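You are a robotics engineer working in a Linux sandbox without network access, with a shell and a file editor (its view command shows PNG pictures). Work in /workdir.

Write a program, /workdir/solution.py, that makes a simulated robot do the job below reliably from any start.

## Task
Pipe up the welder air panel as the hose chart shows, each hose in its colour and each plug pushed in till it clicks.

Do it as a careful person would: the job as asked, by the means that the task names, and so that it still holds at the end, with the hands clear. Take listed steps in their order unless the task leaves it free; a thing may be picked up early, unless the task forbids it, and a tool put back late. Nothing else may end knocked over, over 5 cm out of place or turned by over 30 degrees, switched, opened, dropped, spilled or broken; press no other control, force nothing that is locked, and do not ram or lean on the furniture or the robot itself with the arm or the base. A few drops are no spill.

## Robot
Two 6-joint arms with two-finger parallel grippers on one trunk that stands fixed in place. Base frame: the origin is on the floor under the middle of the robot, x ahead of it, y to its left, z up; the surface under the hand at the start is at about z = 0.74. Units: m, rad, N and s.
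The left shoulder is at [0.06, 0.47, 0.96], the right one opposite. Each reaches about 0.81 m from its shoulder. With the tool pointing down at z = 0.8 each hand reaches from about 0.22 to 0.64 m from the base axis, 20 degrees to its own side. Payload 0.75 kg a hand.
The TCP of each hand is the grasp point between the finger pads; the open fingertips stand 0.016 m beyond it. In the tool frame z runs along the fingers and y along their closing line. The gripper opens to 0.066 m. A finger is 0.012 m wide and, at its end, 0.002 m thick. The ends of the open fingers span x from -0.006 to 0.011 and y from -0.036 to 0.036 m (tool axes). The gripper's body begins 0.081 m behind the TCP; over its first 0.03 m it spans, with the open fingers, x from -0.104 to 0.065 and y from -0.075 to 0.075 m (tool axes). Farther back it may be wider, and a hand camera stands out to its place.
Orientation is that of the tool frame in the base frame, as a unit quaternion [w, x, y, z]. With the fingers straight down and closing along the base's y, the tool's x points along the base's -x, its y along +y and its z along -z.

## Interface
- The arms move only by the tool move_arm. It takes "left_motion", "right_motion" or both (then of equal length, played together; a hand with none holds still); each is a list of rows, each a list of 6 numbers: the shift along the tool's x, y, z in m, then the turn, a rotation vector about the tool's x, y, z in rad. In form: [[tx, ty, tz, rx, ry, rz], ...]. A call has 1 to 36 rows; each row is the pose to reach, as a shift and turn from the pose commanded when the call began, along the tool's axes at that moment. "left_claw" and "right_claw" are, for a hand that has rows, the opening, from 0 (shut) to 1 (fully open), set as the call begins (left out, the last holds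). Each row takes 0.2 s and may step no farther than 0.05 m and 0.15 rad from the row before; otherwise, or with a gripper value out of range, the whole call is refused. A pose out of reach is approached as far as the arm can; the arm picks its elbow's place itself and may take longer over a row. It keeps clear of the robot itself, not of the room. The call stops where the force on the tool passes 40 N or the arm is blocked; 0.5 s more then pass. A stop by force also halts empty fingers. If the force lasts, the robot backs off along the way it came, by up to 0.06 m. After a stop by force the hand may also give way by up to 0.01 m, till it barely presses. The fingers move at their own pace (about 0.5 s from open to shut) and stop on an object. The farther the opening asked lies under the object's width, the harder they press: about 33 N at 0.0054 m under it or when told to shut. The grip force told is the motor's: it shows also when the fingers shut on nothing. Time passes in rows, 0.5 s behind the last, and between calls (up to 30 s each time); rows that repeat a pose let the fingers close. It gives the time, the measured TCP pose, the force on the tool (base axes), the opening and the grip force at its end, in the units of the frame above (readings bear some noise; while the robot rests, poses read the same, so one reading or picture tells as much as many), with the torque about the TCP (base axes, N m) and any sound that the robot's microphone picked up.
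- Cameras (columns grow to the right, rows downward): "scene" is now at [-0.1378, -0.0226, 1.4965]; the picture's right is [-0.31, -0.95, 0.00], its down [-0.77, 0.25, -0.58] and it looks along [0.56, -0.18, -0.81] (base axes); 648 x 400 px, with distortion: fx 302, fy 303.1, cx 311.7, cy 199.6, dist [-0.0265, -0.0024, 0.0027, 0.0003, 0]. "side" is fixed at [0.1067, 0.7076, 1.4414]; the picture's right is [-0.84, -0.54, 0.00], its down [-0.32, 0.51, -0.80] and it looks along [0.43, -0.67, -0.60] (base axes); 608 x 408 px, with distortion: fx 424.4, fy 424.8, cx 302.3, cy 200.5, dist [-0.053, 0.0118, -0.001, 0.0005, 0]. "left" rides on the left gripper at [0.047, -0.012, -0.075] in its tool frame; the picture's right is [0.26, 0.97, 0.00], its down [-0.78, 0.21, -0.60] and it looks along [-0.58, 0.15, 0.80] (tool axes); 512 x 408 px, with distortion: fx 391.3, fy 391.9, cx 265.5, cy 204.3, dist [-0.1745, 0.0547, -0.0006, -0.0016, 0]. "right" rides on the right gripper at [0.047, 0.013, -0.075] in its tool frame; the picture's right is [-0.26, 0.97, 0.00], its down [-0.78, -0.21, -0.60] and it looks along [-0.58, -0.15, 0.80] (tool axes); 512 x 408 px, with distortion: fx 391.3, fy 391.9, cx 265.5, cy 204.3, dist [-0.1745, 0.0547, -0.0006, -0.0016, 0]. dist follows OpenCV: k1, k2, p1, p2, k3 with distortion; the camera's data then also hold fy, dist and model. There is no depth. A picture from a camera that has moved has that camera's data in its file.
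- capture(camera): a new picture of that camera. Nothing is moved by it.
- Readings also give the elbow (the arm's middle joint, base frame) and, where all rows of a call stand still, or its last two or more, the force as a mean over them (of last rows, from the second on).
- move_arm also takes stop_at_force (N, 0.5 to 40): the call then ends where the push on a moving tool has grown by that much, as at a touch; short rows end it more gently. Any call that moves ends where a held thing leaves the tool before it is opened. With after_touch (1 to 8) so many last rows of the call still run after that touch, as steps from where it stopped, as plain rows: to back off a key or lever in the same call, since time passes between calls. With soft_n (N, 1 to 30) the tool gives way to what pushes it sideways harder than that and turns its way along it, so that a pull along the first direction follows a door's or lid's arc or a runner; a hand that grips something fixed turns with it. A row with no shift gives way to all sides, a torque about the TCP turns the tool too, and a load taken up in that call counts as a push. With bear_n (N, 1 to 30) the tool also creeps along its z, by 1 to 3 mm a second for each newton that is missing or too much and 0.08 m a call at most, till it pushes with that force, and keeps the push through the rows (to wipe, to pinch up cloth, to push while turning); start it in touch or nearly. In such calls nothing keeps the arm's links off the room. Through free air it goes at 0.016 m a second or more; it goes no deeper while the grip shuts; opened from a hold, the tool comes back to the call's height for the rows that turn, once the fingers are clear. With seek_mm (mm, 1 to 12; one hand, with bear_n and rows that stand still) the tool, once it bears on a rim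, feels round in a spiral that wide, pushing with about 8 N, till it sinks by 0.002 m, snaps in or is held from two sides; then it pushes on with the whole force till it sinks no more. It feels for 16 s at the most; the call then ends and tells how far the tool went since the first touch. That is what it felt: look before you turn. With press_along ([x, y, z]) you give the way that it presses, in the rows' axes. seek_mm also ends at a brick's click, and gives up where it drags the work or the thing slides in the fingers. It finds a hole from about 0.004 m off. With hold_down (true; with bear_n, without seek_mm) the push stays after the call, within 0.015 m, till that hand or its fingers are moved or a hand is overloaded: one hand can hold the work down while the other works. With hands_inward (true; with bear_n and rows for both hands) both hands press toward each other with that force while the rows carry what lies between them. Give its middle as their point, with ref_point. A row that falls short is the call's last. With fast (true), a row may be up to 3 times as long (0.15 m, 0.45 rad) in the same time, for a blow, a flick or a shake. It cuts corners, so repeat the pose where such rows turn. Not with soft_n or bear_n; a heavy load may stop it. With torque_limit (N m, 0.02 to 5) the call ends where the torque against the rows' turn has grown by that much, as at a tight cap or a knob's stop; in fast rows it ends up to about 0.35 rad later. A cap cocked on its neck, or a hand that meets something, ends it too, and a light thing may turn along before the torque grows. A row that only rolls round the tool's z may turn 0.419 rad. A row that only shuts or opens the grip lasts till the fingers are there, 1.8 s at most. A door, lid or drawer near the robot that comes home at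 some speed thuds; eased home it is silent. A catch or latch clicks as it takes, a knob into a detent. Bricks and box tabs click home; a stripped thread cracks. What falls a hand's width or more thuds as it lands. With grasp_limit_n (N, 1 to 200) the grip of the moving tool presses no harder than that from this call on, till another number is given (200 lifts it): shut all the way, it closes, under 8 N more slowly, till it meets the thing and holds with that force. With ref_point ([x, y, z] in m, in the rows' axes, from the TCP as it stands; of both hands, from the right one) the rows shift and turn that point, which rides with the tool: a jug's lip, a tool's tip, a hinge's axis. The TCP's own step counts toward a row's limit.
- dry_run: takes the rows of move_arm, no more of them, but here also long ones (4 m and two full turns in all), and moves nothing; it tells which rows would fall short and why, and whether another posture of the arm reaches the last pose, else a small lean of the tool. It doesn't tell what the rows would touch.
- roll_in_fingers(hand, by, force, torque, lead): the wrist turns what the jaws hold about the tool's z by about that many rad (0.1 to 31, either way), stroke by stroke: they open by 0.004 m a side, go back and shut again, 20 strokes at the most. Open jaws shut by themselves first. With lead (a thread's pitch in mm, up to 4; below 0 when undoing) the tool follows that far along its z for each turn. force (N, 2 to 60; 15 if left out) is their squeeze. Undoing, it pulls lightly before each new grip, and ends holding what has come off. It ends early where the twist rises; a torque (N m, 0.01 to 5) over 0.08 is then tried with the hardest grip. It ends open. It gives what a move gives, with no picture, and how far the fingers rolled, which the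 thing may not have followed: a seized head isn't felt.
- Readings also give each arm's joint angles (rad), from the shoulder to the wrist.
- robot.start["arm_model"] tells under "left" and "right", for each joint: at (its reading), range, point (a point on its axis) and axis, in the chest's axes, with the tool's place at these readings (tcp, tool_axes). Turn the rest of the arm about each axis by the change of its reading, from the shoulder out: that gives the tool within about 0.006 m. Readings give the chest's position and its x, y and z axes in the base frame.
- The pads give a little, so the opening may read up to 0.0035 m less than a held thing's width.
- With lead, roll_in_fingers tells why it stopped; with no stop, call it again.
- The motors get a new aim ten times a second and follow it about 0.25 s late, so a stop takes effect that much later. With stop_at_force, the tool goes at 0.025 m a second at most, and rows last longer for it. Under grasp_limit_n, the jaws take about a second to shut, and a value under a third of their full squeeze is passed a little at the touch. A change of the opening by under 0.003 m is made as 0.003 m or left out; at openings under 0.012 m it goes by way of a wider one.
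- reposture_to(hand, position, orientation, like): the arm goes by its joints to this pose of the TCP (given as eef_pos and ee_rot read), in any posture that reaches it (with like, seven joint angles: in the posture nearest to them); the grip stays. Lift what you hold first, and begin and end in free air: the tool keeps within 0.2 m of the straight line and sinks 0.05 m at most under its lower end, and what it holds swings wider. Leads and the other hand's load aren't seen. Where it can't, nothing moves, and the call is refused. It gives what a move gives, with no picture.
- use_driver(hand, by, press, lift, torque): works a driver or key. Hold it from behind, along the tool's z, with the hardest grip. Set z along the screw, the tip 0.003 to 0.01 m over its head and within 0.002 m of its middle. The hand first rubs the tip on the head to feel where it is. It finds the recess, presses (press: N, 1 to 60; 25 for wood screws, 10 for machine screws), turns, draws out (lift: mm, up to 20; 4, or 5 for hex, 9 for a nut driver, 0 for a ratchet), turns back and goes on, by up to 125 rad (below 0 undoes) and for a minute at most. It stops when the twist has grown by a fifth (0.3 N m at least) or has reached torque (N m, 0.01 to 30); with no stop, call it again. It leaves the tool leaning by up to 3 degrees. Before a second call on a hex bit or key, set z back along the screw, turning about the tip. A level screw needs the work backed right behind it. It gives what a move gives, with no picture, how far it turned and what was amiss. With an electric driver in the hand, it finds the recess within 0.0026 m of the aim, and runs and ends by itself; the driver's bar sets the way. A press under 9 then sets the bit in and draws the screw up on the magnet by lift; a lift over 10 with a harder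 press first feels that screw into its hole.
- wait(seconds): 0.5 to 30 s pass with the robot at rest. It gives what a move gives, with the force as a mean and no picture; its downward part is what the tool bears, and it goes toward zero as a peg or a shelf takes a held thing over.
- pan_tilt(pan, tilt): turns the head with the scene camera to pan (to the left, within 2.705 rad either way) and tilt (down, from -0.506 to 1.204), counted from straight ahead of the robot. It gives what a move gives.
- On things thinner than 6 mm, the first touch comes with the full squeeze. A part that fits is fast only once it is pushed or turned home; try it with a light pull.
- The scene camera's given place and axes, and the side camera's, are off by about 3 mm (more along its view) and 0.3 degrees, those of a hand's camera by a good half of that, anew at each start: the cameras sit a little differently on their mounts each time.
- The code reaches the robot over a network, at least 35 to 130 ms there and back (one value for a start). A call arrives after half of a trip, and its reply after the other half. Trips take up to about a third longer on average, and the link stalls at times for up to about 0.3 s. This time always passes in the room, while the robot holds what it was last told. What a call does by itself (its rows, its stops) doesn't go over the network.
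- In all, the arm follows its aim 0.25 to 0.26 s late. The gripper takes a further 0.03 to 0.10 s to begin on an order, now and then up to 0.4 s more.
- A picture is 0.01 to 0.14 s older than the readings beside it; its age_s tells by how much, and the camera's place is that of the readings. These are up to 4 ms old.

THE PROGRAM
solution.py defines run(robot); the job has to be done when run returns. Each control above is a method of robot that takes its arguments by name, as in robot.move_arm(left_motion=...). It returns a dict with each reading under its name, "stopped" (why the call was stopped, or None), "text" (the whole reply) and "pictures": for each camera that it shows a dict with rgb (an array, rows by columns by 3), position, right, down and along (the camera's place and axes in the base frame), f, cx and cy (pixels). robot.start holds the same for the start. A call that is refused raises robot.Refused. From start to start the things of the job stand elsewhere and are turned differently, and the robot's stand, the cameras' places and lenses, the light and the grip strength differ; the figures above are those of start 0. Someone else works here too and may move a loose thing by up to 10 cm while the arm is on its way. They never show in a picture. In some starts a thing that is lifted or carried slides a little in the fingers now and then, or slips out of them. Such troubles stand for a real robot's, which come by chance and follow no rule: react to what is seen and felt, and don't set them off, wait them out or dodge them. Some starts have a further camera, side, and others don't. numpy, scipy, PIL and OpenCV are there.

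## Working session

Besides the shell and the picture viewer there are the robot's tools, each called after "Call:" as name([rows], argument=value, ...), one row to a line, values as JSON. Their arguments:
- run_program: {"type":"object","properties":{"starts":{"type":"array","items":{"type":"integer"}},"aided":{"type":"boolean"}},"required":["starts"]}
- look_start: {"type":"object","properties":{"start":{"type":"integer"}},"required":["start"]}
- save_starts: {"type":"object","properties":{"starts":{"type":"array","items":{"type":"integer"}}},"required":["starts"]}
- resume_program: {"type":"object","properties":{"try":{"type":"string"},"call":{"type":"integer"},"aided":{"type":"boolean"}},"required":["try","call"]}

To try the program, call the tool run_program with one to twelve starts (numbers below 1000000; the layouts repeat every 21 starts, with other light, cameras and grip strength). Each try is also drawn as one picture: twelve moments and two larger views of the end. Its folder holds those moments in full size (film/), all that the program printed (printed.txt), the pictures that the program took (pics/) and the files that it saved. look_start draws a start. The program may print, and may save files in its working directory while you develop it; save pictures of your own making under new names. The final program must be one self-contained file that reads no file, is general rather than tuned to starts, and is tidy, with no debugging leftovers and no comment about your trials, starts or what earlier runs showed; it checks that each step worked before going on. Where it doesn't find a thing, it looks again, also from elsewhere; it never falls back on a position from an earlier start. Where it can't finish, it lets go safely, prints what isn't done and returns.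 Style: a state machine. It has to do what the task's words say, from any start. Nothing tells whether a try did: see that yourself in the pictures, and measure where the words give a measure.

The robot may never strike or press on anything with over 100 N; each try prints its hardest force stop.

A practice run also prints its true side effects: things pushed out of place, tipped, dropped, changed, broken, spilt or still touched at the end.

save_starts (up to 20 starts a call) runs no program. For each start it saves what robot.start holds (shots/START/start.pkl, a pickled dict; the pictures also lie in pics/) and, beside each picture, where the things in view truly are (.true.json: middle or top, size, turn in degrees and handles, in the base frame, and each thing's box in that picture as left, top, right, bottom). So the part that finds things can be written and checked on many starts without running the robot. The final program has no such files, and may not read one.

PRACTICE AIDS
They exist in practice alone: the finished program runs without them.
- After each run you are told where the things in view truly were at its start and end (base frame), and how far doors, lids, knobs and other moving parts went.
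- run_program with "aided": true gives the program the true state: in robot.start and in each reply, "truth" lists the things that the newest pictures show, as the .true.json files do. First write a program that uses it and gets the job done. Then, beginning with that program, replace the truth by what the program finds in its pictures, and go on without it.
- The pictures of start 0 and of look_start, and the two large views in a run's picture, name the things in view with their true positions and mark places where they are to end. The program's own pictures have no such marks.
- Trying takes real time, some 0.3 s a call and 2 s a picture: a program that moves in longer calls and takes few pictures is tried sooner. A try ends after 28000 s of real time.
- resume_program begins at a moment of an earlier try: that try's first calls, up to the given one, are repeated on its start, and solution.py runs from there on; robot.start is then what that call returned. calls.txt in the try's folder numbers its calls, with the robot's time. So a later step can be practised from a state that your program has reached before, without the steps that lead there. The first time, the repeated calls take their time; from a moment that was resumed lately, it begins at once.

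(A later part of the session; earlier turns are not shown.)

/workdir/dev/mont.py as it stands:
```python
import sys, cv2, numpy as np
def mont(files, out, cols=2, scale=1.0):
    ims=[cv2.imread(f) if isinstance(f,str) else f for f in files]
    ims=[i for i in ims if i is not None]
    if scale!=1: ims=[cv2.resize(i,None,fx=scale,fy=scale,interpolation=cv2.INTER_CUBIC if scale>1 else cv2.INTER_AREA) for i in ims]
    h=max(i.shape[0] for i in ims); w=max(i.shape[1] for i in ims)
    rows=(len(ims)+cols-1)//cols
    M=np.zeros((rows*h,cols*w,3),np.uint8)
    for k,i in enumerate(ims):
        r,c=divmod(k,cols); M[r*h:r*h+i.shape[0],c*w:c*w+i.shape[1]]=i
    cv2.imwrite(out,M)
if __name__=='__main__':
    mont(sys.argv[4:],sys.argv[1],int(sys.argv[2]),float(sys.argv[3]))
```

```bash
cd /workdir && cat src/c_arm.py
```

```text
# ---------------------------------------------------------------- the arms

class Chain:
    """The kinematics of one arm: swing, lift and elbow, then a wrist of twist, bend and spin."""

    USED = [0, 1, 3, 4, 5, 6]

    def __init__(self, model, chest, side):
        points = np.vstack([model["point"], model["tcp"]])[[1, 3, 5, 7]] + chest
        self.signs = np.array([-side, 1, 1, -side, 1, -side])
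        self.low, self.high = np.array(model["range"])[self.USED].T
        self.shoulder = points[0]
        self.upper, self.fore, self.hand = np.linalg.norm(np.diff(points, axis=0), axis=1)
        upper = (points[1] - points[0]) @ turn(UP * self.signs[0] * model["at"][0])
        self.crank = np.arctan2(upper[0], upper[2]) - model["at"][1]

    def forward(self, joints):
        swing, lift, elbow, twist, bend, spin = joints * self.signs
        base = turn(UP * swing)
        upper, fore = base @ turn(LEFT * (lift + self.crank)), base @ turn(LEFT * (lift + elbow))
        axes = fore @ turn(UP * twist) @ turn(LEFT * bend) @ turn(UP * spin)
        return pose(axes, self.shoulder + self.upper * upper[:, 2] + self.fore * fore[:, 2] + self.hand * axes[:, 2])

    def inverse(self, tool, branch):
        """The joint angles for a tool pose with the wrist bent to this side (1 or -1), or None."""
        wrist = tool[:3, 3] - self.hand * tool[:3, 2] - self.shoulder
        span = np.linalg.norm(wrist)
        if not 0.05 < span < self.upper + self.fore:
            return None
        swing, slope = np.arctan2(wrist[1], wrist[0]), np.arccos(wrist[2] / span)
        excess = (self.upper ** 2 - self.fore ** 2) / span
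        lift = slope - np.arccos((span + excess) / (2 * self.upper)) - self.crank
        pitch = slope + np.arccos((span - excess) / (2 * self.fore))
        rest = (turn(UP * swing) @ turn(LEFT * pitch)).T @ tool[:3, :3]
        twist = np.arctan2(branch * rest[1, 2], branch * rest[0, 2])
        spin = np.arctan2(branch * rest[2, 1], -branch * rest[2, 0])
        bend = branch * np.arccos(np.clip(rest[2, 2], -1, 1))
        return self.signs * [swing, lift, pitch - lift, twist, bend, spin]


class Calibration:
    """A Kalman filter over the panel's place and, per arm, its joints' errors and its camera's seat.

    A joint's error is a lasting zero and a play that changes as the arm moves.
    """

    PANEL = np.array([8 * MM, 7 * MM, 0.012, 0.5 * MM])
    ZEROS = np.array([0.025, 0.01, 0.01, 0.05, 0.04, 0.05])
    PLAY = np.array([0.0015, 0.0015, 0.0015, 0.003, 0.003, 0.003])
    SEAT = np.array([2 * MM] * 3 + [0.003] * 3)

    def __init__(self, panel):
        self.state = np.concatenate([panel, np.zeros(36)])
        self.spread = np.diag(np.concatenate([self.PANEL] + [self.ZEROS, self.PLAY, self.SEAT] * 2) ** 2)
        self.postures = dict.fromkeys(HANDS, np.zeros(6))

    @property
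    def panel(self):
        return Panel(*self.state[:4])

    @staticmethod
    def slots(arm):
        return np.append(np.arange(4), 4 + 18 * HANDS.index(arm.hand) + np.arange(18))

    def errors(self, arm):
        return self.state[self.slots(arm)[4:16]].reshape(2, 6).sum(0)

    def frames(self, arm, values=None):
        """The true poses of the arm's tool and camera."""
        values = self.state[self.slots(arm)] if values is None else values
        tool = arm.chain.forward(arm.joints + values[4:10] + values[10:16])
        return tool, tool @ pose(turn(values[19:22]), values[16:19]) @ arm.mount

    def fade(self, arm):
        """Forgets the play as far as the arm has moved since its last picture."""
        kept = 0.95 * np.exp(-np.linalg.norm(arm.joints - self.postures[arm.hand]) / 0.5)
        play = self.slots(arm)[10:16]
        self.postures[arm.hand] = arm.joints
        self.state[play] *= kept
        self.spread[play] *= kept
        self.spread[:, play] *= kept
        self.spread[play, play] += (1 - kept ** 2) * self.PLAY ** 2

    def learn(self, arm, view):
        """Learns from the rings in a hand picture; gives the ports whose rings it has used."""
        slots = self.slots(arm)
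        prior, spread = self.state[slots], self.spread[np.ix_(slots, slots)]

        def expected(values):
            ports, camera = Panel(*values[:4]).ports, self.frames(arm, values)[1]
            distances = np.linalg.norm(ports - camera[:3, 3], axis=1)
            return np.column_stack([view.project(ports, camera), np.log(distances)]).ravel()

        def fit(rings):
            rows = np.concatenate([3 * port + np.arange(3) for port in rings])
            readings = np.concatenate([ring[0] for ring in rings.values()])
            noise, values = block_diag(*[ring[1] for ring in rings.values()]), prior
            for _ in range(3):
                slopes = jacobian(expected, values)[rows]
                surprise = readings - expected(values)[rows] + slopes @ (values - prior)
                weight = np.linalg.inv(slopes @ spread @ slopes.T + noise)
                values = prior + spread @ slopes.T @ weight @ surprise
            return surprise @ weight @ surprise, slopes, weight, surprise

        panel = self.panel
        seen = [(spot[0], measure_ring(view, panel, place(panel.frame, np.append(0, spot))))
                for spot in spot_rings(view, panel)]
        seen = [(across, ring) for across, ring in seen if ring is not None]
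        namings = set()
        for shift in np.arange(-0.05, 0.051, 0.004):
            misses = np.abs(np.array([across + shift for across, _ in seen])[:, None] - Panel.SIDEWAYS)
            namings.add(tuple((k, row.argmin()) for k, row in enumerate(misses) if row.min() < 0.012))
        fits = []
        for naming in namings - {()}:
            rings = {port: seen[k][1] for k, port in naming}
            cost, *rest = fit(rings)
            if cost < 25 + 8 * len(rings):
                fits.append((cost - 20 * len(rings), rings, rest))
        if not fits:
            return []
        _, rings, (slopes, weight, surprise) = min(fits, key=lambda entry: entry[0])
        gain = self.spread[:, slots] @ slopes.T @ weight
        self.state = self.state + gain @ surprise
        self.spread = self.spread - gain @ slopes @ self.spread[slots]
        return sorted(rings)


class Arm:
    """One arm: what it reads, where it truly is, what it holds, and moves in true poses."""

    # How far each joint gives way to a torque, in rad per N m.
    GIVE = np.array([4.7, 3.6, 2.5, 16, 4.5, 30]) * 1e-3

    def __init__(self, robot, hand):
        self.robot, self.hand = robot, hand
        self.side = 1 if hand == "left" else -1
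        self.chain = Chain(robot.start["arm_model"][hand], robot.start["chest position"], self.side)
        self.calibration = self.held = None
        self.clicked = False
        self.take(robot.start)
        self.aim, self.astray = self.read, True
        self.mount = np.linalg.inv(self.read) @ View(robot.start["pictures"][hand]).frame

    def take(self, reply):
        w, x, y, z = reply[self.hand + "_ee_rot"]
        self.branch = 1 if reply[self.hand + "_joint angles"][5] > 0 else -1
        self.read = pose(Rotation.from_quat([x, y, z, w]).as_matrix(), reply[self.hand + "_eef_pos"])
        self.gap = reply[self.hand + "_finger_gap"]
        self.force = np.array(reply[self.hand + "_ft_force"])
        self.listen(reply)

    def listen(self, reply):
        """Notes whether a plug has clicked home, and has not popped out again."""
        heard = str(reply.get("heard"))
        self.clicked = (self.clicked or "snap" in heard or "click" in heard) and "pop" not in heard

    @property
    def joints(self):
        return self.chain.inverse(self.read, self.branch)

    @property
    def errors(self):
        return np.zeros(6) if self.calibration is None else self.calibration.errors(self)

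    @property
    def tool(self):
        return self.chain.forward(self.joints + self.errors)

    def lags(self, joints):
        """How far friction and weight make each joint trail its aim when it rises and when it falls."""
        lever = self.chain.upper * np.sin(joints[1] + self.chain.crank)
        return 1e-3 * np.array([[4, 1 - 25 * lever, 0.5, 2, 5, 1.5], [-4, -24 - 95 * lever, -11.5, -2, -4, -1.5]])

    def give(self, force, point):
        """How far each joint gives way when this point of the tool presses with this force."""
        return self.GIVE * (force @ jacobian(lambda joints: place(self.chain.forward(joints), point), self.joints + self.errors))

    def solve(self, goal, branch):
        """The joint readings at which the tool is truly at goal, or None if the arm works badly there."""
        joints = self.chain.inverse(goal, branch)
        if joints is None:
            return None
        joints = joints - self.errors
        inside = np.all((joints > self.chain.low + 0.04) & (joints < self.chain.high - 0.04))
        return joints if inside and joints[2] > 0.6 and branch * joints[4] > 0.2 and abs(joints[3]) < 2.5 else None

    def resting(self, joints):
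        """The pose to command so that the arm comes to rest at these joint readings."""
        return self.chain.forward(joints + self.lags(joints).mean(0))

    def jump(self, joints):
        """Goes to a posture by the joints, after which the commanded pose is known exactly."""
        if joints is None:
            raise Trouble("the pose is out of reach")
        aim = self.resting(joints)
        x, y, z, w = Rotation.from_matrix(aim[:3, :3]).as_quat().tolist()
        reply = self.robot.reposture_to(hand=self.hand, position=aim[:3, 3].tolist(), orientation=[w, x, y, z],
                                        like=np.insert(joints, 2, 0).tolist())
        self.take(reply)
        self.aim, self.astray = aim, False
        if reply["stopped"]:
            self.aim, self.astray = self.resting(self.joints), True
            raise Trouble("the arm was stopped: " + str(reply["stopped"]))

    def send(self, aims, opening=None):
        """Commands read poses, one a row."""
        steps = [np.linalg.inv(self.aim) @ aim for aim in aims]
        order = {self.hand + "_motion": [np.append(step[:3, 3], turn_vector(step[:3, :3])).tolist() for step in steps]}
        if opening is not None:
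            order[self.hand + "_claw"] = float(np.clip(opening / FULL_OPENING, 0, 1))
        reply = self.robot.move_arm(**order)
        self.take(reply)
        self.aim = aims[-1]
        if "now the measured one" in reply["text"]:
            self.aim, self.astray = self.resting(self.joints), True
        return reply

    @property
    def lead(self):
        """How far each joint's aim is ahead of it now."""
        return self.chain.inverse(self.aim, self.branch) - self.joints

    def slide(self, goal, lead, pulse=False):
        """One short step to a true pose with this lead, which is exact while no joint turns back.

        A pulse stays there for a moment only and takes the step back.
        """
        joints = self.chain.inverse(goal, self.branch)
        if joints is None:
            raise Trouble("the pose is out of reach")
        aim = self.chain.forward(joints - self.errors + lead)
        aims = [between(self.aim, aim, share) for share in shares(self.aim, aim, 0.04, 0.12)]
        return self.send(aims + [aim, aim] + aims[::-1] + [self.aim] if pulse else aims)

    def grip(self, opening):
        self.send([self.aim] * 2, opening)

    def path(self, goals, step):
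        """Joint angles along straight lines through true poses; bad stretches are bridged by the joints."""
        stations, tool = [self.joints], self.tool
        for goal in goals:
            for share in shares(tool, goal, step, 0.12):
                joints = self.solve(between(tool, goal, share), self.branch)
                if joints is not None:
                    count = int(np.abs(joints - stations[-1]).max() / 0.2) + 1
                    stations += list(np.linspace(stations[-1], joints, count + 1)[1:])
            tool = goal
        if joints is None:
            raise Trouble("the pose is out of reach")
        return stations

    def move(self, goals, step=0.028, opening=None):
        """Moves the tool through true poses, leading each joint by its lag."""
        stations = self.path(goals, step)
        way, aims = np.zeros(6), [self.aim]
        for before, joints in zip(stations, stations[1:]):
            way = np.where(np.abs(joints - before) > 7e-4, np.sign(joints - before), way)
            rising, falling = self.lags(joints)
            aim = self.chain.forward(joints + (rising * (1 + way) + falling * (1 - way)) / 2)
            aims += [between(aims[-1], aim, share) for share in shares(aims[-1], aim, 0.048, 0.145)]
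        for first in range(1, len(aims), 36):
            reply = self.send(aims[first:first + 36], opening)
            if reply["stopped"]:
                break
        return reply

    def travel(self, goals, **options):
        """A move through free air, which has to arrive."""
        reply = self.move(goals, **options)
        if reply["stopped"]:
            raise Trouble("the move was stopped: " + str(reply["stopped"]))
        if np.linalg.norm((self.tool - goals[-1])[:3, 3]) > 0.02:
            self.astray = True
            raise Trouble("the hand did not arrive")

    def feel(self, goals):
        """Goes down through true poses in short steps, until the fingers stand on something."""
        for goal in goals:
            before = self.aim
            self.slide(goal, self.lead)
            if self.force[2] > 9 or self.astray:
                break
        if self.force[2] > 9 and not self.astray:
            self.send([before])

    def look(self, hidden=()):
        """A picture from the hand's camera, placed where it truly is, with these plugs blanked out.

        It also measures how the held plug lies between the fingers.
        """
        reply = self.robot.capture(camera=self.hand)
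        self.listen(reply)
        view = View(reply["pictures"][self.hand])
        self.read = view.frame @ np.linalg.inv(self.mount)
        self.calibration.fade(self)
        view.tool, view.frame = self.calibration.frames(self)
        for side in (-1, 1):
            view.hide(place(view.tool, (FINGER + [0, self.gap / 2, 0]) * [1, side, 1]), 4)
        held = [] if self.held is None else [fit_held(view, self.held).moved(view.tool)]
        view.bare = view.open.copy()
        for plug in held + list(hidden):
            for corners in plug.hulls():
                view.hide(corners, 1)
        before = view.frame
        view.rings = self.calibration.learn(self, view)
        view.tool, view.frame = self.calibration.frames(self)
        for plug in held:
            self.held = plug.moved(np.linalg.inv(view.tool) @ view.frame @ np.linalg.inv(before))
        return view


def shares(first, second, step, angle):
    """Equal parts of the way between two poses, none longer than step or turning more than angle."""
    spin = np.linalg.norm(turn_vector(first[:3, :3].T @ second[:3, :3]))
    count = int(np.ceil(max(np.linalg.norm((second - first)[:3, 3]) / step, spin / angle, 1e-6)))
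    return np.arange(1, count + 1) / count
```

```bash
cd /workdir/dev && for s in 57 58 60 61 62 64; do echo "== $s"; python3 tr.py 017_start$s | sed 's/\]o0/]/; s/ \[[0-9]* [a-z]* [-0-9.]* s[0-9.]*\]//g' | cut -c1-150 | grep -v -E '^[a-z0-9]+ t=[0-9]+ #[0-9]+ [lr] .*c[0-4]\.[0-9] .*(![ A-Z]*\}|g4\.[0-9])$' ; done
```

```text
== 57

blue3 t=223 #140 l 0.55 o21 c6.6 at [-139 13 8]/-15/-0 s0.93 >[-71 83 8]o1 g14.4 {-0.4,0.2>17.0 f32/13!}
black6 t=381 #263 r 0.75 r-0.12 k-0.2 o32 c9.1 at [-83 -43 7]/35/1 s0.62 >[-56 -48 8]o1 g14.8 {0.3,0.7>14.7 f24/12!}
black5 t=435 #300 l 0.25 c5.6 at [-23 92 8]/0/-1 s0.86 leash 85 g4.2
 SET_DOWN black5 t=443 #308 <#309 stop r7>
black5 t=478 #325 l 0.75 r0.12 c13.0 at [-35 150 7]/26/1 s0.71 g14.4 {-0.4,-0.4>17.5 f41/14!}
green8 t=585 #388 r 0.55 r-0.12 c7.9 at [-136 -44 8]/-0/6 s0.94 >[-28 -81 8] g14.4 {-0.2,-0.4>15.7 f41/16}
green8 t=623 #422 r 0.65 r0.24 c0.8 at [-16 -21 51]/1/-2 s0.90 g14.4 <#430   heard:!> {?,?>14.3 f27/0}
red15 t=896 #641 r b-1 0.75 o21 c8.8 at [-140 -429 8]/8/0 s0.89 >[-32 -431 9]o1 g14.4 {-1.2,-1.0>12.9 f41/18}
 INSPECT  t=982 #715 [15
== 58

green8 t=86 #41 r 0.25 c2.9 at [-61 35 8]/5/0 s0.95 leash 121 >[-139 -168 8] g4.9 <#51   right hand out of reach, approached as far as the arm can: ro
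 !t=106 #41 find: the hand did not arrive
blue3 t=120 #60 l 0.00 c2.3 at [-63 219 7]/18/-1 s0.99 leash 49 >[-140 72 8] g4.6 <#70   heard: thud>
 !t=150 #79 approach: there is no room for the fingers
red1 t=234 #130 l 0.65 r0.06 k-0.2 o32 c4.6 at [-27 341 7]/16/1 s0.97 g14.8 {-0.1,-0.8>15.8 f41/12}
red1 t=270 #162 l 0.65 r0.24 c1.3 at [-13 309 50]/0/-1 s0.84 g14.8 <#170   heard:!> {?,?>16.9 f27/12}
 SET_DOWN blue0 t=350 #219
green8 t=573 #379 r 0.55 r-0.06 o21 c8.5 at [-130 -153 8]/9/1 s0.88 >[-55 -131 8] g14.8 {0.2,-0.1>17.4 f41/11!}
red15 t=821 #578 r b-1 0.65 r-0.06 o21 c11.5 at [-139 -422 7]/11/1 s0.85 >[-32 -431 8]o1 g14.8 {-0.6,-0.2>15.8 f24/12!}
 INSPECT  t=890 #635 [no
== 60

green10 t=130 #63 r 0.25 c2.1 at [-48 -43 8]/18/1 s0.95 leash 61 >[-139 -127 8] g10.5
 !t=130 #63 grasp: the fingers closed to 10.5 mm
 SET_DOWN green10 t=350 #217
green10 t=377 #230 l 0.25 o17 c8.7 at [-40 -9 8]/19/-5 s0.61 leash 139 g4.6
 SET_DOWN green10 t=385 #238
green10 t=413 #249 r 0.65 r0.12 k0.2 o26 c7.4 at [-33 -70 8]/-15/-4 s0.90 g15.1 {-0.1,0.3>17.1 f32/15!}
 !t=452 #279 approach: there is no room for the fingers
yellow9 t=462 #283 r 0.00 c0.1 at [-124 -256 8]/6/-2 s0.82 leash 97 >[-140 -208 8] g3.5
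red12 t=694 #458 r 0.55 c0.0 at [-132 -417 9]/-81/-10 s0.96 g14.9 {0.8,-0.9>15.2 f41/15}
red12 t=735 #490 r 0.65 c0.2 at [-14 -213 49]/1/1 s0.82 g14.6 <#498   heard:!> {?,?>16.1 f27/9}
red1 t=888 #604 l b-1 0.65 r0.12 k0.4 o31 c34.0 at [-29 194 7]/-49/0 s1.01
 !t=888 #604 grasp: the pose is out of reach
 SET_DOWN red1 t=921 #623
red1 t=938 #630 l 0.65 r-0.06 c2.4 at [-38 339 7]/25/1 s0.97 g14.9 {-0.0,0.2>16.2 f41/14}
red1 t=977 #662 l 0.65 r0.24 c2.1 at [-12 309 50]/-0/-1 s0.84 g14.6 <#670   heard:!> {?,?>17.4 f27/13}
 INSPECT  t=1075 #740 [1
== 61

yellow11 t=262 #159 r 0.25 c1.8 at [-23 -39 7]/37/-2 s0.63 leash 97 g5.3
 SET_DOWN yellow11 t=269 #167
 !t=281 #174 approach: the plug is not where it was
 SET_DOWN yellow11 t=305 #190
 SET_DOWN yellow11 t=339 #213
yellow11 t=368 #226 r 0.00 c5.3 at [-45 -64 8]/28/-1 s0.91 leash 151 g4.7
 SET_DOWN yellow11 t=374 #234
 SET_DOWN yellow11 t=404 #256
 SET_DOWN yellow11 t=441 #280
green10 t=606 #411 l 0.75 r-0.12 k-0.2 o32 c8.7 at [-26 58 7]/18/1 s0.91 g14.9 {0.7,-0.1>2.1 f6/15} {-0.5,-0.0>10.8 f41/24 STOP STOP} [none]
black5 t=742 #521 l 0.85 r-0.12 k-0.2 o32 c4.9 at [-47 139 9]/48/-14 s0.83 g14.9 {-0.0,1.5>1.3 f6/14} {0.1,0.1>16.1 f41/17}
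red15 t=815 #583 r b-1 0.75 r-0.12 o21 c6.8 at [-131 -500 9]/-15/1 s0.90 >[-55 -461 8]o1 g14.9 {0.3,-0.4>15.4 f24/12!}
blue0 t=1039 #766 l b-1 0.75 r0.06 o21 c9.6 at [-131 505 5]/14/0 s0.95 >[-63 471 8]o1 g14.9 {0.3,0.5>15.3 f32/13!}
 INSPECT  t=1106 #823 [1
== 62

red2 t=177 #95 l 0.55 c0.1 at [-161 319 6]/26/2 s1.00 >[-40 345 8] g14.6 {0.9,-0.4>14.7 f41/18}
black5 t=484 #351 r 0.75 c7.4 at [-119 -121 8]/-62/-0 s0.66 g14.8 {1.8,-0.5>14.4 f32/16 STOP!}
yellow11 t=528 #385 r 0.00 c0.0 at [-111 -264 8]/-45/-4 s0.81 leash 97 >[-140 -312 8] g3.9
blue13 t=715 #527 r b-1 0.75 r-0.06 o21 c6.4 at [-134 -419 8]/-12/1 s0.90 >[-71 -385 8] g14.6 {0.2,-0.3>15.2 f24/12!}
blue14 t=762 #560 r 0.00 c2.4 at [-97 -428 8]/-56/-1 s0.94 leash 121 g5.3
 SET_DOWN blue14 t=770 #568
 !t=781 #575 approach: the plug is not where it was x2
 INSPECT  t=922 #677 [no
== 64

black6 t=225 #131 l 0.55 c0.4 at [-99 -34 7]/-54/0 s0.74 g14.7 {-0.1,-0.8>17.0 f41/16}
black6 t=264 #165 l 0.65 c0.2 at [-15 63 51]/-1/-1 s0.62 g14.9 <#173   heard:!> {?,?>14.9 f27/0}
green8 t=291 #182 r 0.55 o21 c5.6 at [-133 -131 8]/-9/0 s0.96 >[-47 -121 8] g14.7 {0.0,0.3>16.3 f24/15!}
red15 t=774 #567 r b-1 0.75 r-0.12 o21 c7.6 at [-131 -515 7]/-20/0 s0.93 >[-63 -471 8]o1 g14.9 {-0.6,-0.2>15.2 f24/13!}
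 INSPECT  t=840 #623 [no
```

```bash
cd /workdir/dev && grep -h -B1 -A0 "sits badly" ../runs/017_start*/trace.txt | grep -v '^--' | cut -c1-170; cat cr.py; cat h1.py; cat lib.py
```

```text
  #522 look rings [] held [-12.7 -2.9 12.6] pitch -11.8 yaw 3.2 s 0.77 tip [-1.1 0.3 2.8]
align, yellow plug for port 10: the plug sits badly in the fingers
  #948 look rings [14] held [0.0 -0.7 0.1] pitch 0.2 yaw -0.5 s 0.58 tip [-29.3 3.7 9.0]
carry, red plug for port 13: the plug sits badly in the fingers
  #323 look rings [3, 4, 5] held [-4.4 -0.9 4.0] pitch 0.2 yaw -0.0 s 0.49 tip [-20.5 0.6 1.9]
carry, black plug for port 6: the plug sits badly in the fingers
  #278 look rings [9] held [-12.5 1.9 2.6] pitch -0.4 yaw 1.1 s 0.87 tip [-15.1 5.2 2.9]
carry, yellow plug for port 10: the plug sits badly in the fingers
  #666 look rings [] held [5.0 2.2 -9.7] pitch 13.4 yaw -1.0 s 0.73 tip [-16.4 1.1 -2.3]
align, red plug for port 13: the plug sits badly in the fingers
from lib import *
# usage: cr.py cols run:idx ...   crops around the fingertips
ims=[]
for a in sys.argv[2:]:
    run,i=a.split(':'); L=loadlog(run); im=pic(L[int(i)])['rgb'][...,::-1]
    im=(np.clip(im/255*1.25,0,1)**0.8*255).astype(np.uint8); cv2.putText(im,a,(5,22),0,0.6,(0,255,255),2); ims.append(cv2.resize(im,(400,319),interpolation=cv2.INTER_AREA))
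c=int(sys.argv[1])
while len(ims)%c: ims.append(ims[0]*0)
cv2.imwrite('/workdir/pics/a.png',np.vstack([np.hstack(ims[k:k+c]) for k in range(0,len(ims),c)]))
from lib import *
# top-down rectification of head pictures
ims=[]
for r in sys.argv[1:]:
    run,i=(r.split(':')+[None])[:2]; L=loadlog(run)
    idx=[k for k,e in enumerate(L) if 'scene' in e[2]['pictures'] and e[0]=='capture']; v=View(pic(L[idx[int(i or 0)]],'scene'))
    xs=np.arange(0.7,0.1,-0.002); ys=np.arange(0.9,-0.9,-0.002)
    P=np.stack(np.broadcast_arrays(xs[:,None],ys[None],0.745),-1); im=(sample(v.rgb,v.project(P))[...,::-1]*255).astype(np.uint8).copy()
    for y in np.arange(-0.8,0.81,0.2): cv2.putText(im,'%.1f'%y,(int((0.9-y)/0.002)-12,295),0,0.4,(0,255,255),1)
    for x in np.arange(0.2,0.7,0.1): cv2.putText(im,'-%.1f'%x,(0,int((0.7-x)/0.002)+4),0,0.4,(0,255,255),1)
    cv2.putText(im,r,(60,15),0,0.5,(0,255,255),1); ims.append(im)
while len(ims)%2: ims.append(ims[0]*0)
cv2.imwrite('/workdir/pics/a.png',np.vstack([np.hstack(ims[k:k+2]) for k in range(0,len(ims),2)]))
import sys,glob,pickle,time,json
sys.path.insert(0,'/workdir/dev')
import importlib.util
open('/workdir/dev/_core.py','w').write(''.join(open(f).read() for f in sorted(glob.glob('/workdir/src/[a-z]_*.py'))))
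from _core import *
from mont import mont
np.set_printoptions(precision=4,suppress=True,linewidth=170)
def loadlog(d): return pickle.load(open(('/workdir/runs/'+d if '/' not in d else d)+'/log.pkl','rb'))
def pic(entry,c=None):
    ps=entry[2]['pictures']; c=c or list(ps)[0]; p=dict(ps[c])
    p['rgb']=cv2.imdecode(np.frombuffer(p['rgb'],np.uint8),1); return p
class Fake:
    def __init__(s,start): s.start=start
def bgr(view): return np.ascontiguousarray((view.rgb[...,::-1]*255).astype(np.uint8))
def draw(im,view,plug,k=1,text=None):
    pts,_,c=outline(plug,view.eye); pts=place(pose(upright(plug.axis),plug.seam),pts)
    for u,cc in zip(view.project(pts),c): cv2.circle(im,tuple(np.round(((u+.5)*k-.5)*8).astype(int)),8,(255,0,255) if cc else (255,255,0),-1,cv2.LINE_AA,3)
    cv2.putText(im,text or '%.2f'%plug.score,tuple((view.project(plug.seam)*k+[15,0]).astype(int)),0,0.5,(0,0,255),1)
def tplugs(truth):
    out=[]
    for t in truth:
        if 'plug' in t['name']:
            a=heading(np.radians(t['yaw']+90),np.radians(90-t['tilt'])); out.append(Plug(t['name'].split()[0],np.array(t['centre'])-0.001*a,a))
    return out
def views(run):
    V=pickle.load(open('/workdir/runs/%s/views.pkl'%run,'rb'))
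    class D(dict):
        def __getitem__(s,i):
            import copy; v=copy.copy(dict.__getitem__(s,i)); v.rgb=v.rgb.astype(np.float32)/255; v.smooth=cv2.GaussianBlur(v.rgb,(0,0),0.6); v.open=v.open.astype(np.float32); v.maps={}; return v
    return D(V)
def crop(view,centre,half=(70,95),k=3):
    c=np.round(centre).astype(int); im=(np.clip(view.rgb[...,::-1]*1.3,0,1)**0.75*255).astype(np.uint8)
    im=cv2.copyMakeBorder(im,200,200,200,200,0)[c[1]+200-half[1]:c[1]+200+half[1],c[0]+200-half[0]:c[0]+200+half[0]]
    im=cv2.resize(im,None,fx=k,fy=k,interpolation=cv2.INTER_CUBIC); o=c-np.array(half)
    def dot(us,col,r=8):
        for u in np.reshape(us,(-1,2)): cv2.circle(im,tuple(np.round(((u-o+.5)*k-.5)*8).astype(int).tolist()),r,col,-1,cv2.LINE_AA,3)
    return im,dot

def overlay(v,p,half=(60,85),k=3,text=''):
    im,dot=crop(v,v.project(p.at(-0.004)),half,k); pts,_,cc=outline(p,v.eye); u=v.project(place(pose(upright(p.axis),p.seam),pts)); vis=v.visible(u)
    dot(u[vis&cc],(255,0,255),10); dot(u[vis&~cc],(255,255,0),10); dot(u[~vis],(0,0,255),6); cv2.putText(im,text,(3,16),0,0.55,(0,255,255),2); return im

def views(run):
    return pickle.load(open('/workdir/runs/%s/views.pkl'%run,'rb'))
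_LOGS={}
def getview(run,i,hide=True):
    if run not in _LOGS: _LOGS[run]=(loadlog(run),views(run))
    L,V=_LOGS[run]; d=V[i]; v=View(pic(L[i])); v.frame,v.tool,v.rings=d['frame'],d['tool'],[]; panel=Panel(*d['panel'])
    for side in (-1,1): v.hide(place(v.tool,(FINGER+[0,d['gap']/2,0])*[1,side,1]),4)
    if hide:
        for c,p in d['seated']:
            for corners in panel.seated(c,p).hulls(): v.hide(corners,1)
    return v,panel,d
def noted(run,colour=None):
    import re
    out=[]; i=None
    for l in open('/workdir/runs/%s/trace.txt'%run):
        m=re.match(r'\s+#(\d+) look',l)
        if m: i=int(m.group(1))
        m=re.match(r'\s+(\*?)(\d+) (\w+) \[(\S+) (\S+) (\S+)\]/(\S+)/(\S+) s(\S+)',l)
        if m and colour in (None,m.group(3)): out.append((i,m.group(3),np.array([float(m.group(k)) for k in (4,5,6)]),float(m.group(7)),float(m.group(8)),float(m.group(9))))
    return out
def asplug(panel,c,loc,yaw,pitch): return Plug(c,place(panel.frame,loc*MM-[0,0,PORT_HEIGHT]),heading(np.radians(yaw),np.radians(pitch)))
```

```bash
cd /workdir/dev && python3 cr.py 4 017_start54:465 017_start54:496 017_start54:510 017_start54:522 017_start54:529 017_start54:540 017_start54:570 017_start54:579 017_start54:596 017_start54:605 017_start54:627 017_start54:938 2>&1 | tail -3; grep -n "look rings" ../runs/017_start54/trace.txt | awk '{print $2}' | tr '\n' ' ' | cut -c1-1500
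```

```text
    ps=entry[2]['pictures']; c=c or list(ps)[0]; p=dict(ps[c])
                                    ~~~~~~~~^^^
IndexError: list index out of range
#6 #8 #10 #13 #15 #17 #20 #22 #36 #38 #40 #44 #58 #60 #62 #76 #79 #81 #95 #97 #99 #113 #115 #117 #127 #131 #146 #148 #158 #162 #175 #177 #179 #188 #192 #208 #212 #222 #226 #241 #243 #257 #259 #270 #274 #289 #291 #293 #304 #308 #325 #327 #338 #342 #358 #360 #371 #375 #390 #392 #405 #407 #416 #420 #433 #435 #445 #449 #463 #465 #476 #480 #494 #496 #506 #510 #522 #527 #529 #540 #544 #560 #562 #564 #566 #568 #570 #572 #574 #576 #579 #592 #594 #596 #607 #611 #625 #627 #640 #642 #644 #646 #648 #650 #652 #654 #656 #658 #660 #662 #664 #666 #668 #670 #672 #674 #676 #678 #680 #682 #684 #686 #688 #690 #692 #694 #696 #698 #700 #702 #704 #706 #708 #710 #712 #714 #716 #718 #720 #722 #724 #726 #728 #730 #732 #734 #736 #738 #740 #742 #744 #746 #748 #752 #764 #766 #768 #770 #772 #774 #776 #778 #780 #782 #784 #786 #788 #790 #792 #794 #796 #798 #800 #802 #804 #806 #808 #810 #812 #814 #816 #818 #820 #822 #824 #826 #828 #830 #832 #834 #836 #838 #840 #842 #844 #846 #848 #850 #852 #854 #856 #858 #860 #862 #864 #866 #868 #870 #872 #874 #876 #878 #880 #882 #884 #886 #888 #890 #892 #894 #896 #898 #900 #902 #904 #906 #916 #920 #934 #938 #948 #954 #956 #958 #960 #962 #965 #978 #980 #982 #984 
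```

```bash
cd /workdir/dev && python3 cr.py 4 $(for i in 463 494 506 522 527 529 540 560 562 579 594 596; do echo 017_start54:$i; done)
```

```text
(no output)
```

View /workdir/pics/a.png

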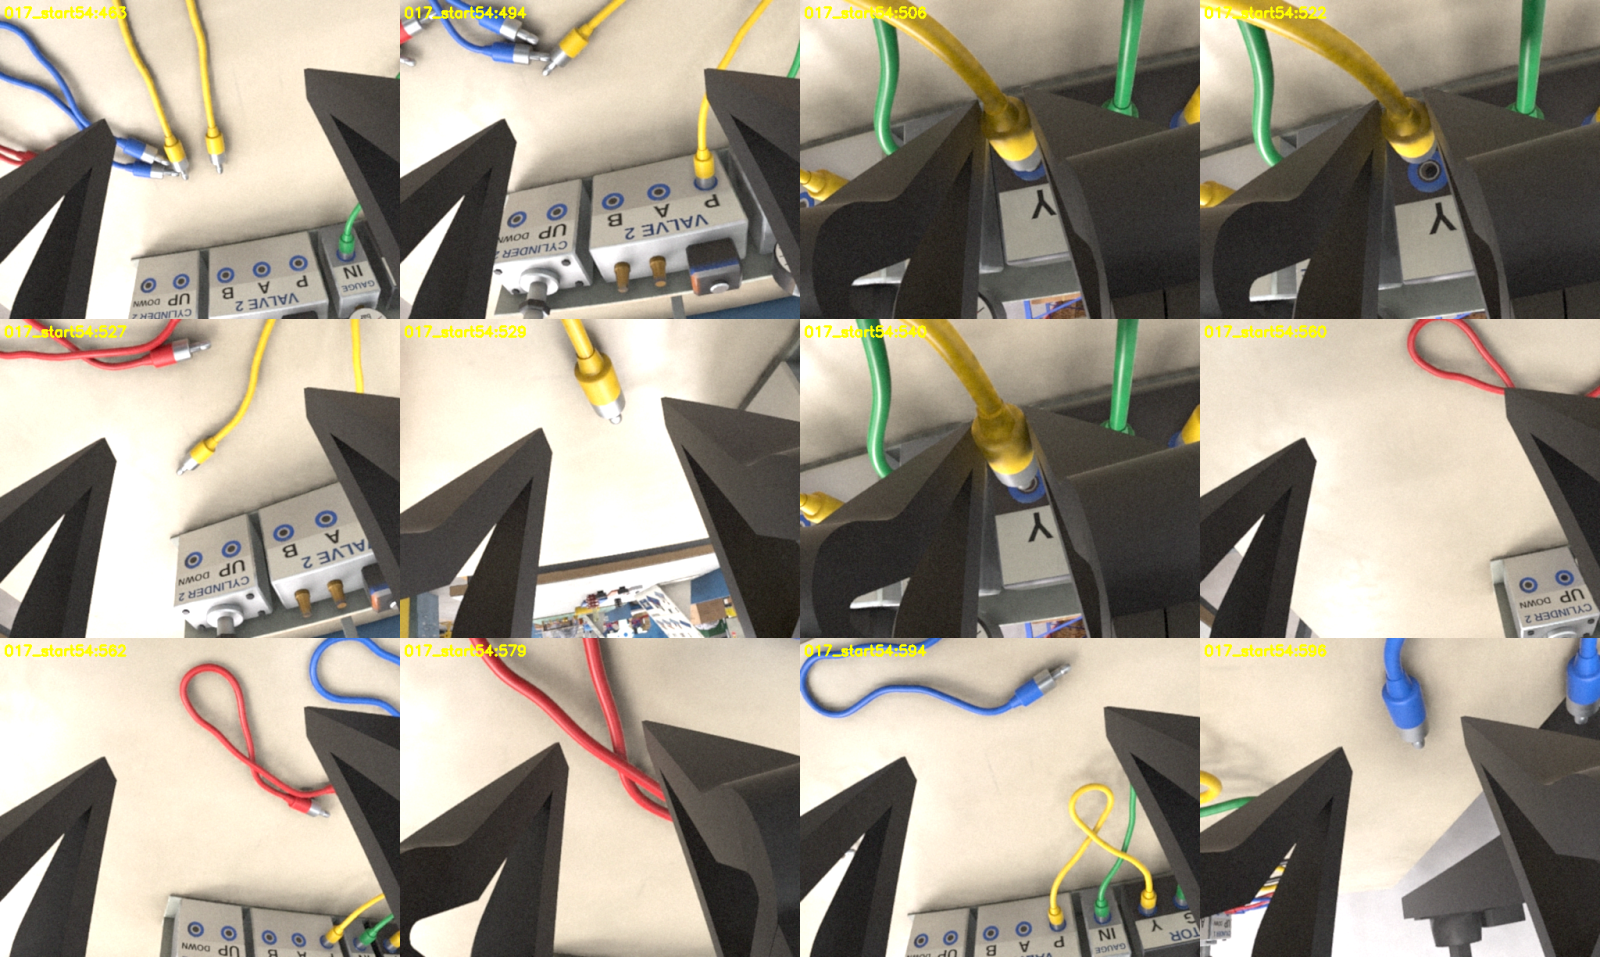

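```bash
cd /workdir/dev && awk '/^GRASP yellow11 t=650/,/^GRASP yellow9 t=728/' ../runs/017_start54/trace.txt | grep -v "push tip\|NOTE" | sed 's/ q \[.*//' | cut -c1-170 | sed -n 14,90p; ls ../runs/017_start54/film
```

```text
    move r [487 -266 805] err [-1.2 -2.4 1.9] F [-8 -5 3] gap 14.5
  #480 look rings [11, 14] held [0.3 -0.9 -1.1] pitch -1.3 yaw 0.2 s 0.73 tip [-11.7 0.5 1.3]
INSERT yellow11 t=667 #483 
PUSH yellow11 t=670 #487 
    #489 move_arm  heard: snap
RELEASE yellow11 t=674 #489 
    move r [524 -270 800] err [-0.0 -0.1 0.1] F [-2 1 -2] gap 14.5
    grip gap 24.5 force 0.1
    move r [509 -269 880] err [-1.2 -1.5 0.7] F [-1 -1 -6] gap 24.5
CHOOSE  t=677 #492 
FIND yellow9 t=677 #492 
    move r [404 -320 911] err [1.6 -2.5 2.3] F [9 4 -2] gap 66.0
  #494 look rings [12, 13, 14, 15] 
       13 blue [-161 -298 8]/47/1 s0.95  
       14 blue [-137 -298 8]/67/1 s0.93  
      *9 yellow [-128 -259 6]/-62/-0 s0.94  
CHOOSE  t=679 #494 
APPROACH yellow9 t=679 #494 
    move r [403 -331 794] err [2.3 -1.2 3.4] F [3 2 4] gap 39.0
  #496 look rings [] 
      *9 yellow [-129 -257 7]/-61/-0 s0.92  
GRASP yellow9 t=686 #496 r b1 tilt 0.55 roll 0.00 skew 0.0 open 27 cost 0.0 at [-129 -257 7]/-61/-0 s0.92
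    move r [408 -341 772] err [2.3 -1.3 4.0] F [2 2 3] gap 27.0
    feel err [-0.6 -1.6 0.1] z 766.2 F [1 2 4]
    feel err [-2.8 -1.5 -1.6] z 761.2 F [-2 -0 5]
    feel err [-0.3 0.0 -1.1] z 759.5 F [-2 -1 3]
    feel err [0.0 0.9 -0.5] z 758.4 F [-7 -4 3]
    feel err [-0.4 0.5 0.3] z 757.5 F [-4 -2 4]
    feel err [0.4 0.3 1.2] z 757.1 F [-4 0 5]
    grip gap 14.5 force 32.6
CARRY yellow9 t=693 #504 
    move r [478 -159 808] err [0.4 -5.1 2.3] F [-7 -6 3] gap 14.5
  #506 look rings [] held [-7.6 -0.6 2.5] pitch -1.1 yaw 1.5 s 0.80 tip [-19.6 1.0 10.8]
ALIGN yellow9 t=697 #506 roll 0.00
    move r [480 -160 803] err [-0.4 -3.2 0.2] F [-7 -5 3] gap 14.5
  #510 look rings [9] held [-8.5 -0.8 3.7] pitch -1.2 yaw 1.8 s 0.84 tip [-6.8 2.0 0.8]
INSERT yellow9 t=703 #513 
    move r [500 -161 799] err [-0.1 0.1 0.0] F [3 1 -2] gap 14.3
ALIGN yellow9 t=707 #518 roll 0.00
    move r [479 -160 804] err [-0.3 -3.9 0.8] F [-7 -6 4] gap 14.3
  #522 look rings [] held [-12.7 -2.9 12.6] pitch -11.8 yaw 3.2 s 0.77 tip [-1.1 0.3 2.8]
align, yellow plug for port 10: the plug sits badly in the fingers
RECOVER yellow9 t=710 #522 
SET_DOWN yellow9 t=710 #522 
    move r [448 -391 771] err [-1.2 -1.7 2.1] F [-1 0 4] gap 14.5
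    grip gap 24.5 force 0.1
    move r [435 -378 880] err [-0.4 0.8 2.1] F [-2 -1 -5] gap 24.5
    laid [-83 -311 8]/-47/0 s0.00
CHOOSE  t=718 #525 
FIND yellow9 t=718 #525 
    move r [367 -352 911] err [-0.5 -1.4 3.5] F [2 2 -4] gap 66.0
  #527 look rings [12, 13, 14, 15] 
       15 red [-181 -279 8]/80/0 s0.76  
      *9 yellow [-88 -306 8]/-69/-2 s1.00  
CHOOSE  t=720 #527 
APPROACH yellow9 t=720 #527 
    move r [444 -379 795] err [2.8 0.2 4.2] F [3 2 3] gap 39.0
  #529 look rings [] 
      *9 yellow [-89 -305 8]/-67/-5 s0.92  
GRASP yellow9 t=728 #529 r b1 tilt 0.55 roll 0.06 skew 0.0 open 27 cost 0.3 at [-89 -305 8]/-67/-5 s0.92
00_0s.png
01_41s.png
02_99s.png
03_148s.png
04_242s.png
05_338s.png
06_523s.png
07_728s.png
08_898s.png
09_1052s.png
10_1299s.png
11_1429s.png
```

```bash
cd /workdir && python3 -c "
import cv2,numpy as np
ims=[cv2.imread('runs/017_start54/film/%s.png'%n) for n in ('05_338s','06_523s','07_728s','08_898s')]
print(ims[0].shape)
ims=[cv2.resize(i[150:330,280:560],None,fx=2.6,fy=2.6,interpolation=cv2.INTER_CUBIC) for i in ims]
cv2.imwrite('pics/a.png',np.vstack([np.hstack(ims[:2]),np.hstack(ims[2:])]))"
```

```text
(400, 640, 3)
```

View /workdir/pics/a.png

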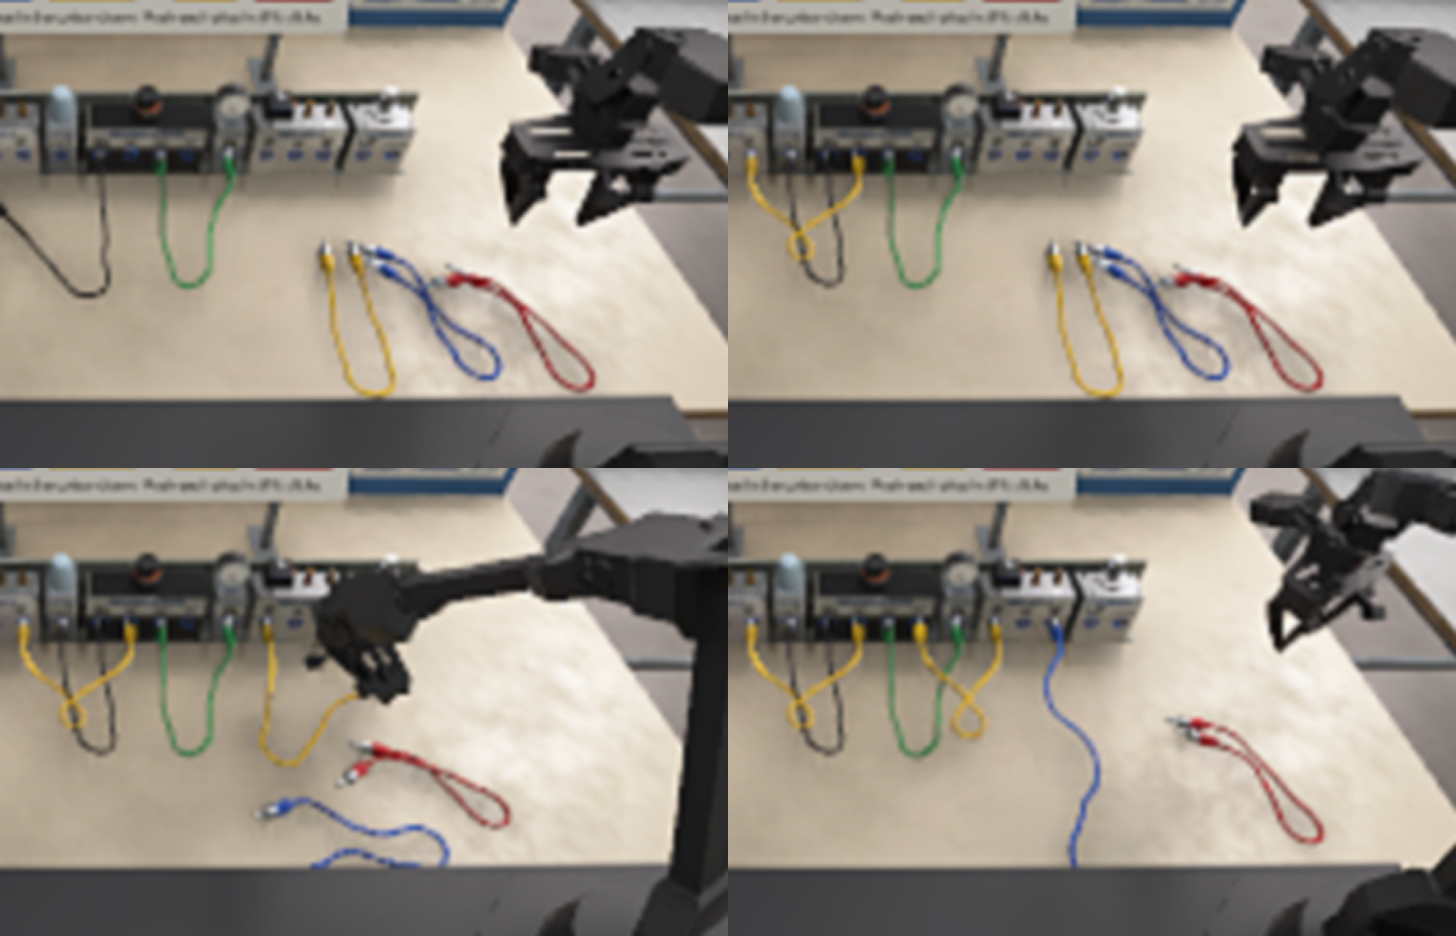

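```bash
cd /workdir/dev && for s in 61 63 62 60 57; do echo == $s; grep -E "^GRASP|laid|^[a-z_]+, " ../runs/017_start$s/trace.txt | grep -B1 -A1 --no-group-separator "laid" | sed 's/b1 tilt //; s/roll [-0-9.]* //; s/ land.*//' | cut -c1-130; done
```

```text
== 61
GRASP yellow11 t=262 #159 r 0.25 skew 0.0 open 27 cost 1.8 at [-23 -39 7]/37/-2 s0.63 leash 97
    laid [-117 -223 8]/-58/0 s0.00
approach, yellow plug for port 12: the plug is not where it was
GRASP yellow11 t=298 #182 r 0.00 skew 0.0 open 27 cost 2.4 at [-30 -71 8]/22/2 s1.03 leash 121
    laid [-130 -223 8]/-58/0 s0.00
GRASP yellow11 t=331 #204 r 0.25 skew 0.4 open 32 cost 2.9 at [-42 -46 7]/35/-0 s0.88 leash 61
    laid [-133 -233 8]/-64/0 s0.00
GRASP yellow11 t=368 #226 r 0.00 skew 0.0 open 27 cost 5.3 at [-45 -64 8]/28/-1 s0.91 leash 151
    laid [-71 -193 8]/-43/0 s0.00
GRASP yellow11 t=396 #248 r 0.25 skew 0.0 open 27 cost 1.6 at [-48 -49 7]/27/-0 s0.97 leash 97
    laid [-150 -243 8]/-69/0 s0.00
GRASP yellow11 t=434 #272 r 0.00 skew 0.0 open 27 cost 2.0 at [-46 -46 8]/35/-4 s0.84 leash 115
    laid [-130 -223 8]/-58/0 s0.00
GRASP yellow11 t=456 #287 r 0.55 skew 0.0 open 27 cost 0.3 at [-67 -131 7]/-9/0 s0.98
== 63
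relay, black plug for port 6: the pose is out of reach
    laid [-100 -25 8]/4/0 s0.00
GRASP black6 t=125 #68 l 0.25 skew 0.0 open 17 cost 6.5 at [-99 -6 7]/6/0 s0.82 leash 37
carry, yellow plug for port 10: the plug sits badly in the fingers
    laid [-117 -11 8]/59/0 s0.00
GRASP yellow9 t=433 #285 r 0.55 skew 0.0 open 21 cost 5.8 at [-104 -66 9]/76/-8 s0.98
GRASP green10 t=547 #370 l 0.00 skew 0.0 open 27 cost 8.2 at [-28 105 8]/34/2 s1.01 leash 145
    laid [-70 89 8]/35/0 s0.00
approach, green plug for port 11: the plug is not where it was
GRASP green10 t=591 #395 l 0.25 skew 0.0 open 27 cost 1.1 at [-25 104 7]/35/1 s1.01 leash 85
    laid [-70 89 8]/35/0 s0.00
GRASP green10 t=624 #414 l 0.25 skew 0.0 open 17 cost 2.3 at [-26 83 8]/22/0 s0.84 leash 49
    laid [-100 89 8]/35/0 s0.00
approach, green plug for port 11: the plug is not where it was
GRASP green10 t=664 #438 l 0.65 skew -0.2 open 32 cost 18.6 at [-25 86 7]/22/1 s0.96
    laid [-70 59 8]/20/0 s0.00
GRASP green10 t=699 #457 r 0.65 skew 0.2 open 32 cost 9.7 at [-39 75 7]/22/1 s0.92
GRASP black6 t=866 #583 l 0.25 skew 0.0 open 27 cost 3.9 at [-40 184 7]/54/1 s0.72 leash 109
    laid [-71 247 8]/43/0 s0.00
find, black plug for port 7: the move was stopped: stopped in row 3 (left hand): the force on the tool passed its limit at 54 N (t
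GRASP black6 t=899 #604 l 0.25 skew 0.0 open 27 cost 2.4 at [-44 180 7]/42/1 s0.69 leash 109
    laid [-100 267 8]/54/0 s0.00
GRASP black6 t=936 #625 l 0.00 skew 0.0 open 27 cost 2.9 at [-45 173 7]/46/1 s0.84 leash 115
    laid [-71 247 8]/43/0 s0.00
find, black plug for port 7: the move was stopped: stopped in row 2 (left hand): the force on the tool passed its limit at 46 N (t
GRASP black6 t=969 #644 l 0.50 skew 0.0 open 17 cost 4.7 at [-42 158 8]/33/-1 s0.84 leash 79
    laid [-71 247 8]/43/0 s0.00
GRASP black6 t=1019 #671 l 0.45 skew 0.0 open 27 cost 54.1 at [-74 89 8]/-64/-1 s0.81
== 62
GRASP blue14 t=762 #560 r 0.00 skew 0.0 open 27 cost 2.4 at [-97 -428 8]/-56/-1 s0.94 leash 121
    laid [-133 -425 8]/-63/0 s0.00
approach, blue plug for port 15: the plug is not where it was
== 60
GRASP green10 t=342 #209 l 0.25 skew 0.0 open 27 cost 3.5 at [-21 -81 8]/-50/1 s1.00 leash 121
    laid [-100 -171 8]/-53/0 s0.00
GRASP green10 t=377 #230 l 0.25 skew 0.0 open 17 cost 8.7 at [-40 -9 8]/19/-5 s0.61 leash 139
    laid [-100 -171 8]/-53/0 s0.00
GRASP green10 t=413 #249 r 0.65 skew 0.2 open 26 cost 7.4 at [-33 -70 8]/-15/-4 s0.90
GRASP red1 t=913 #615 l 0.00 skew 0.0 open 27 cost 4.0 at [-26 200 8]/-42/1 s1.01 leash 139
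    laid [-83 395 8]/47/0 s0.00
GRASP red1 t=938 #630 l 0.65 skew 0.0 open 27 cost 2.4 at [-38 339 7]/25/1 s0.97
== 57
GRASP black5 t=435 #300 l 0.25 skew 0.0 open 27 cost 5.6 at [-23 92 8]/0/-1 s0.86 leash 85
    laid [-130 -97 8]/-58/0 s0.00
GRASP black5 t=478 #325 l 0.75 skew 0.0 open 27 cost 13.0 at [-35 150 7]/26/1 s0.71
```

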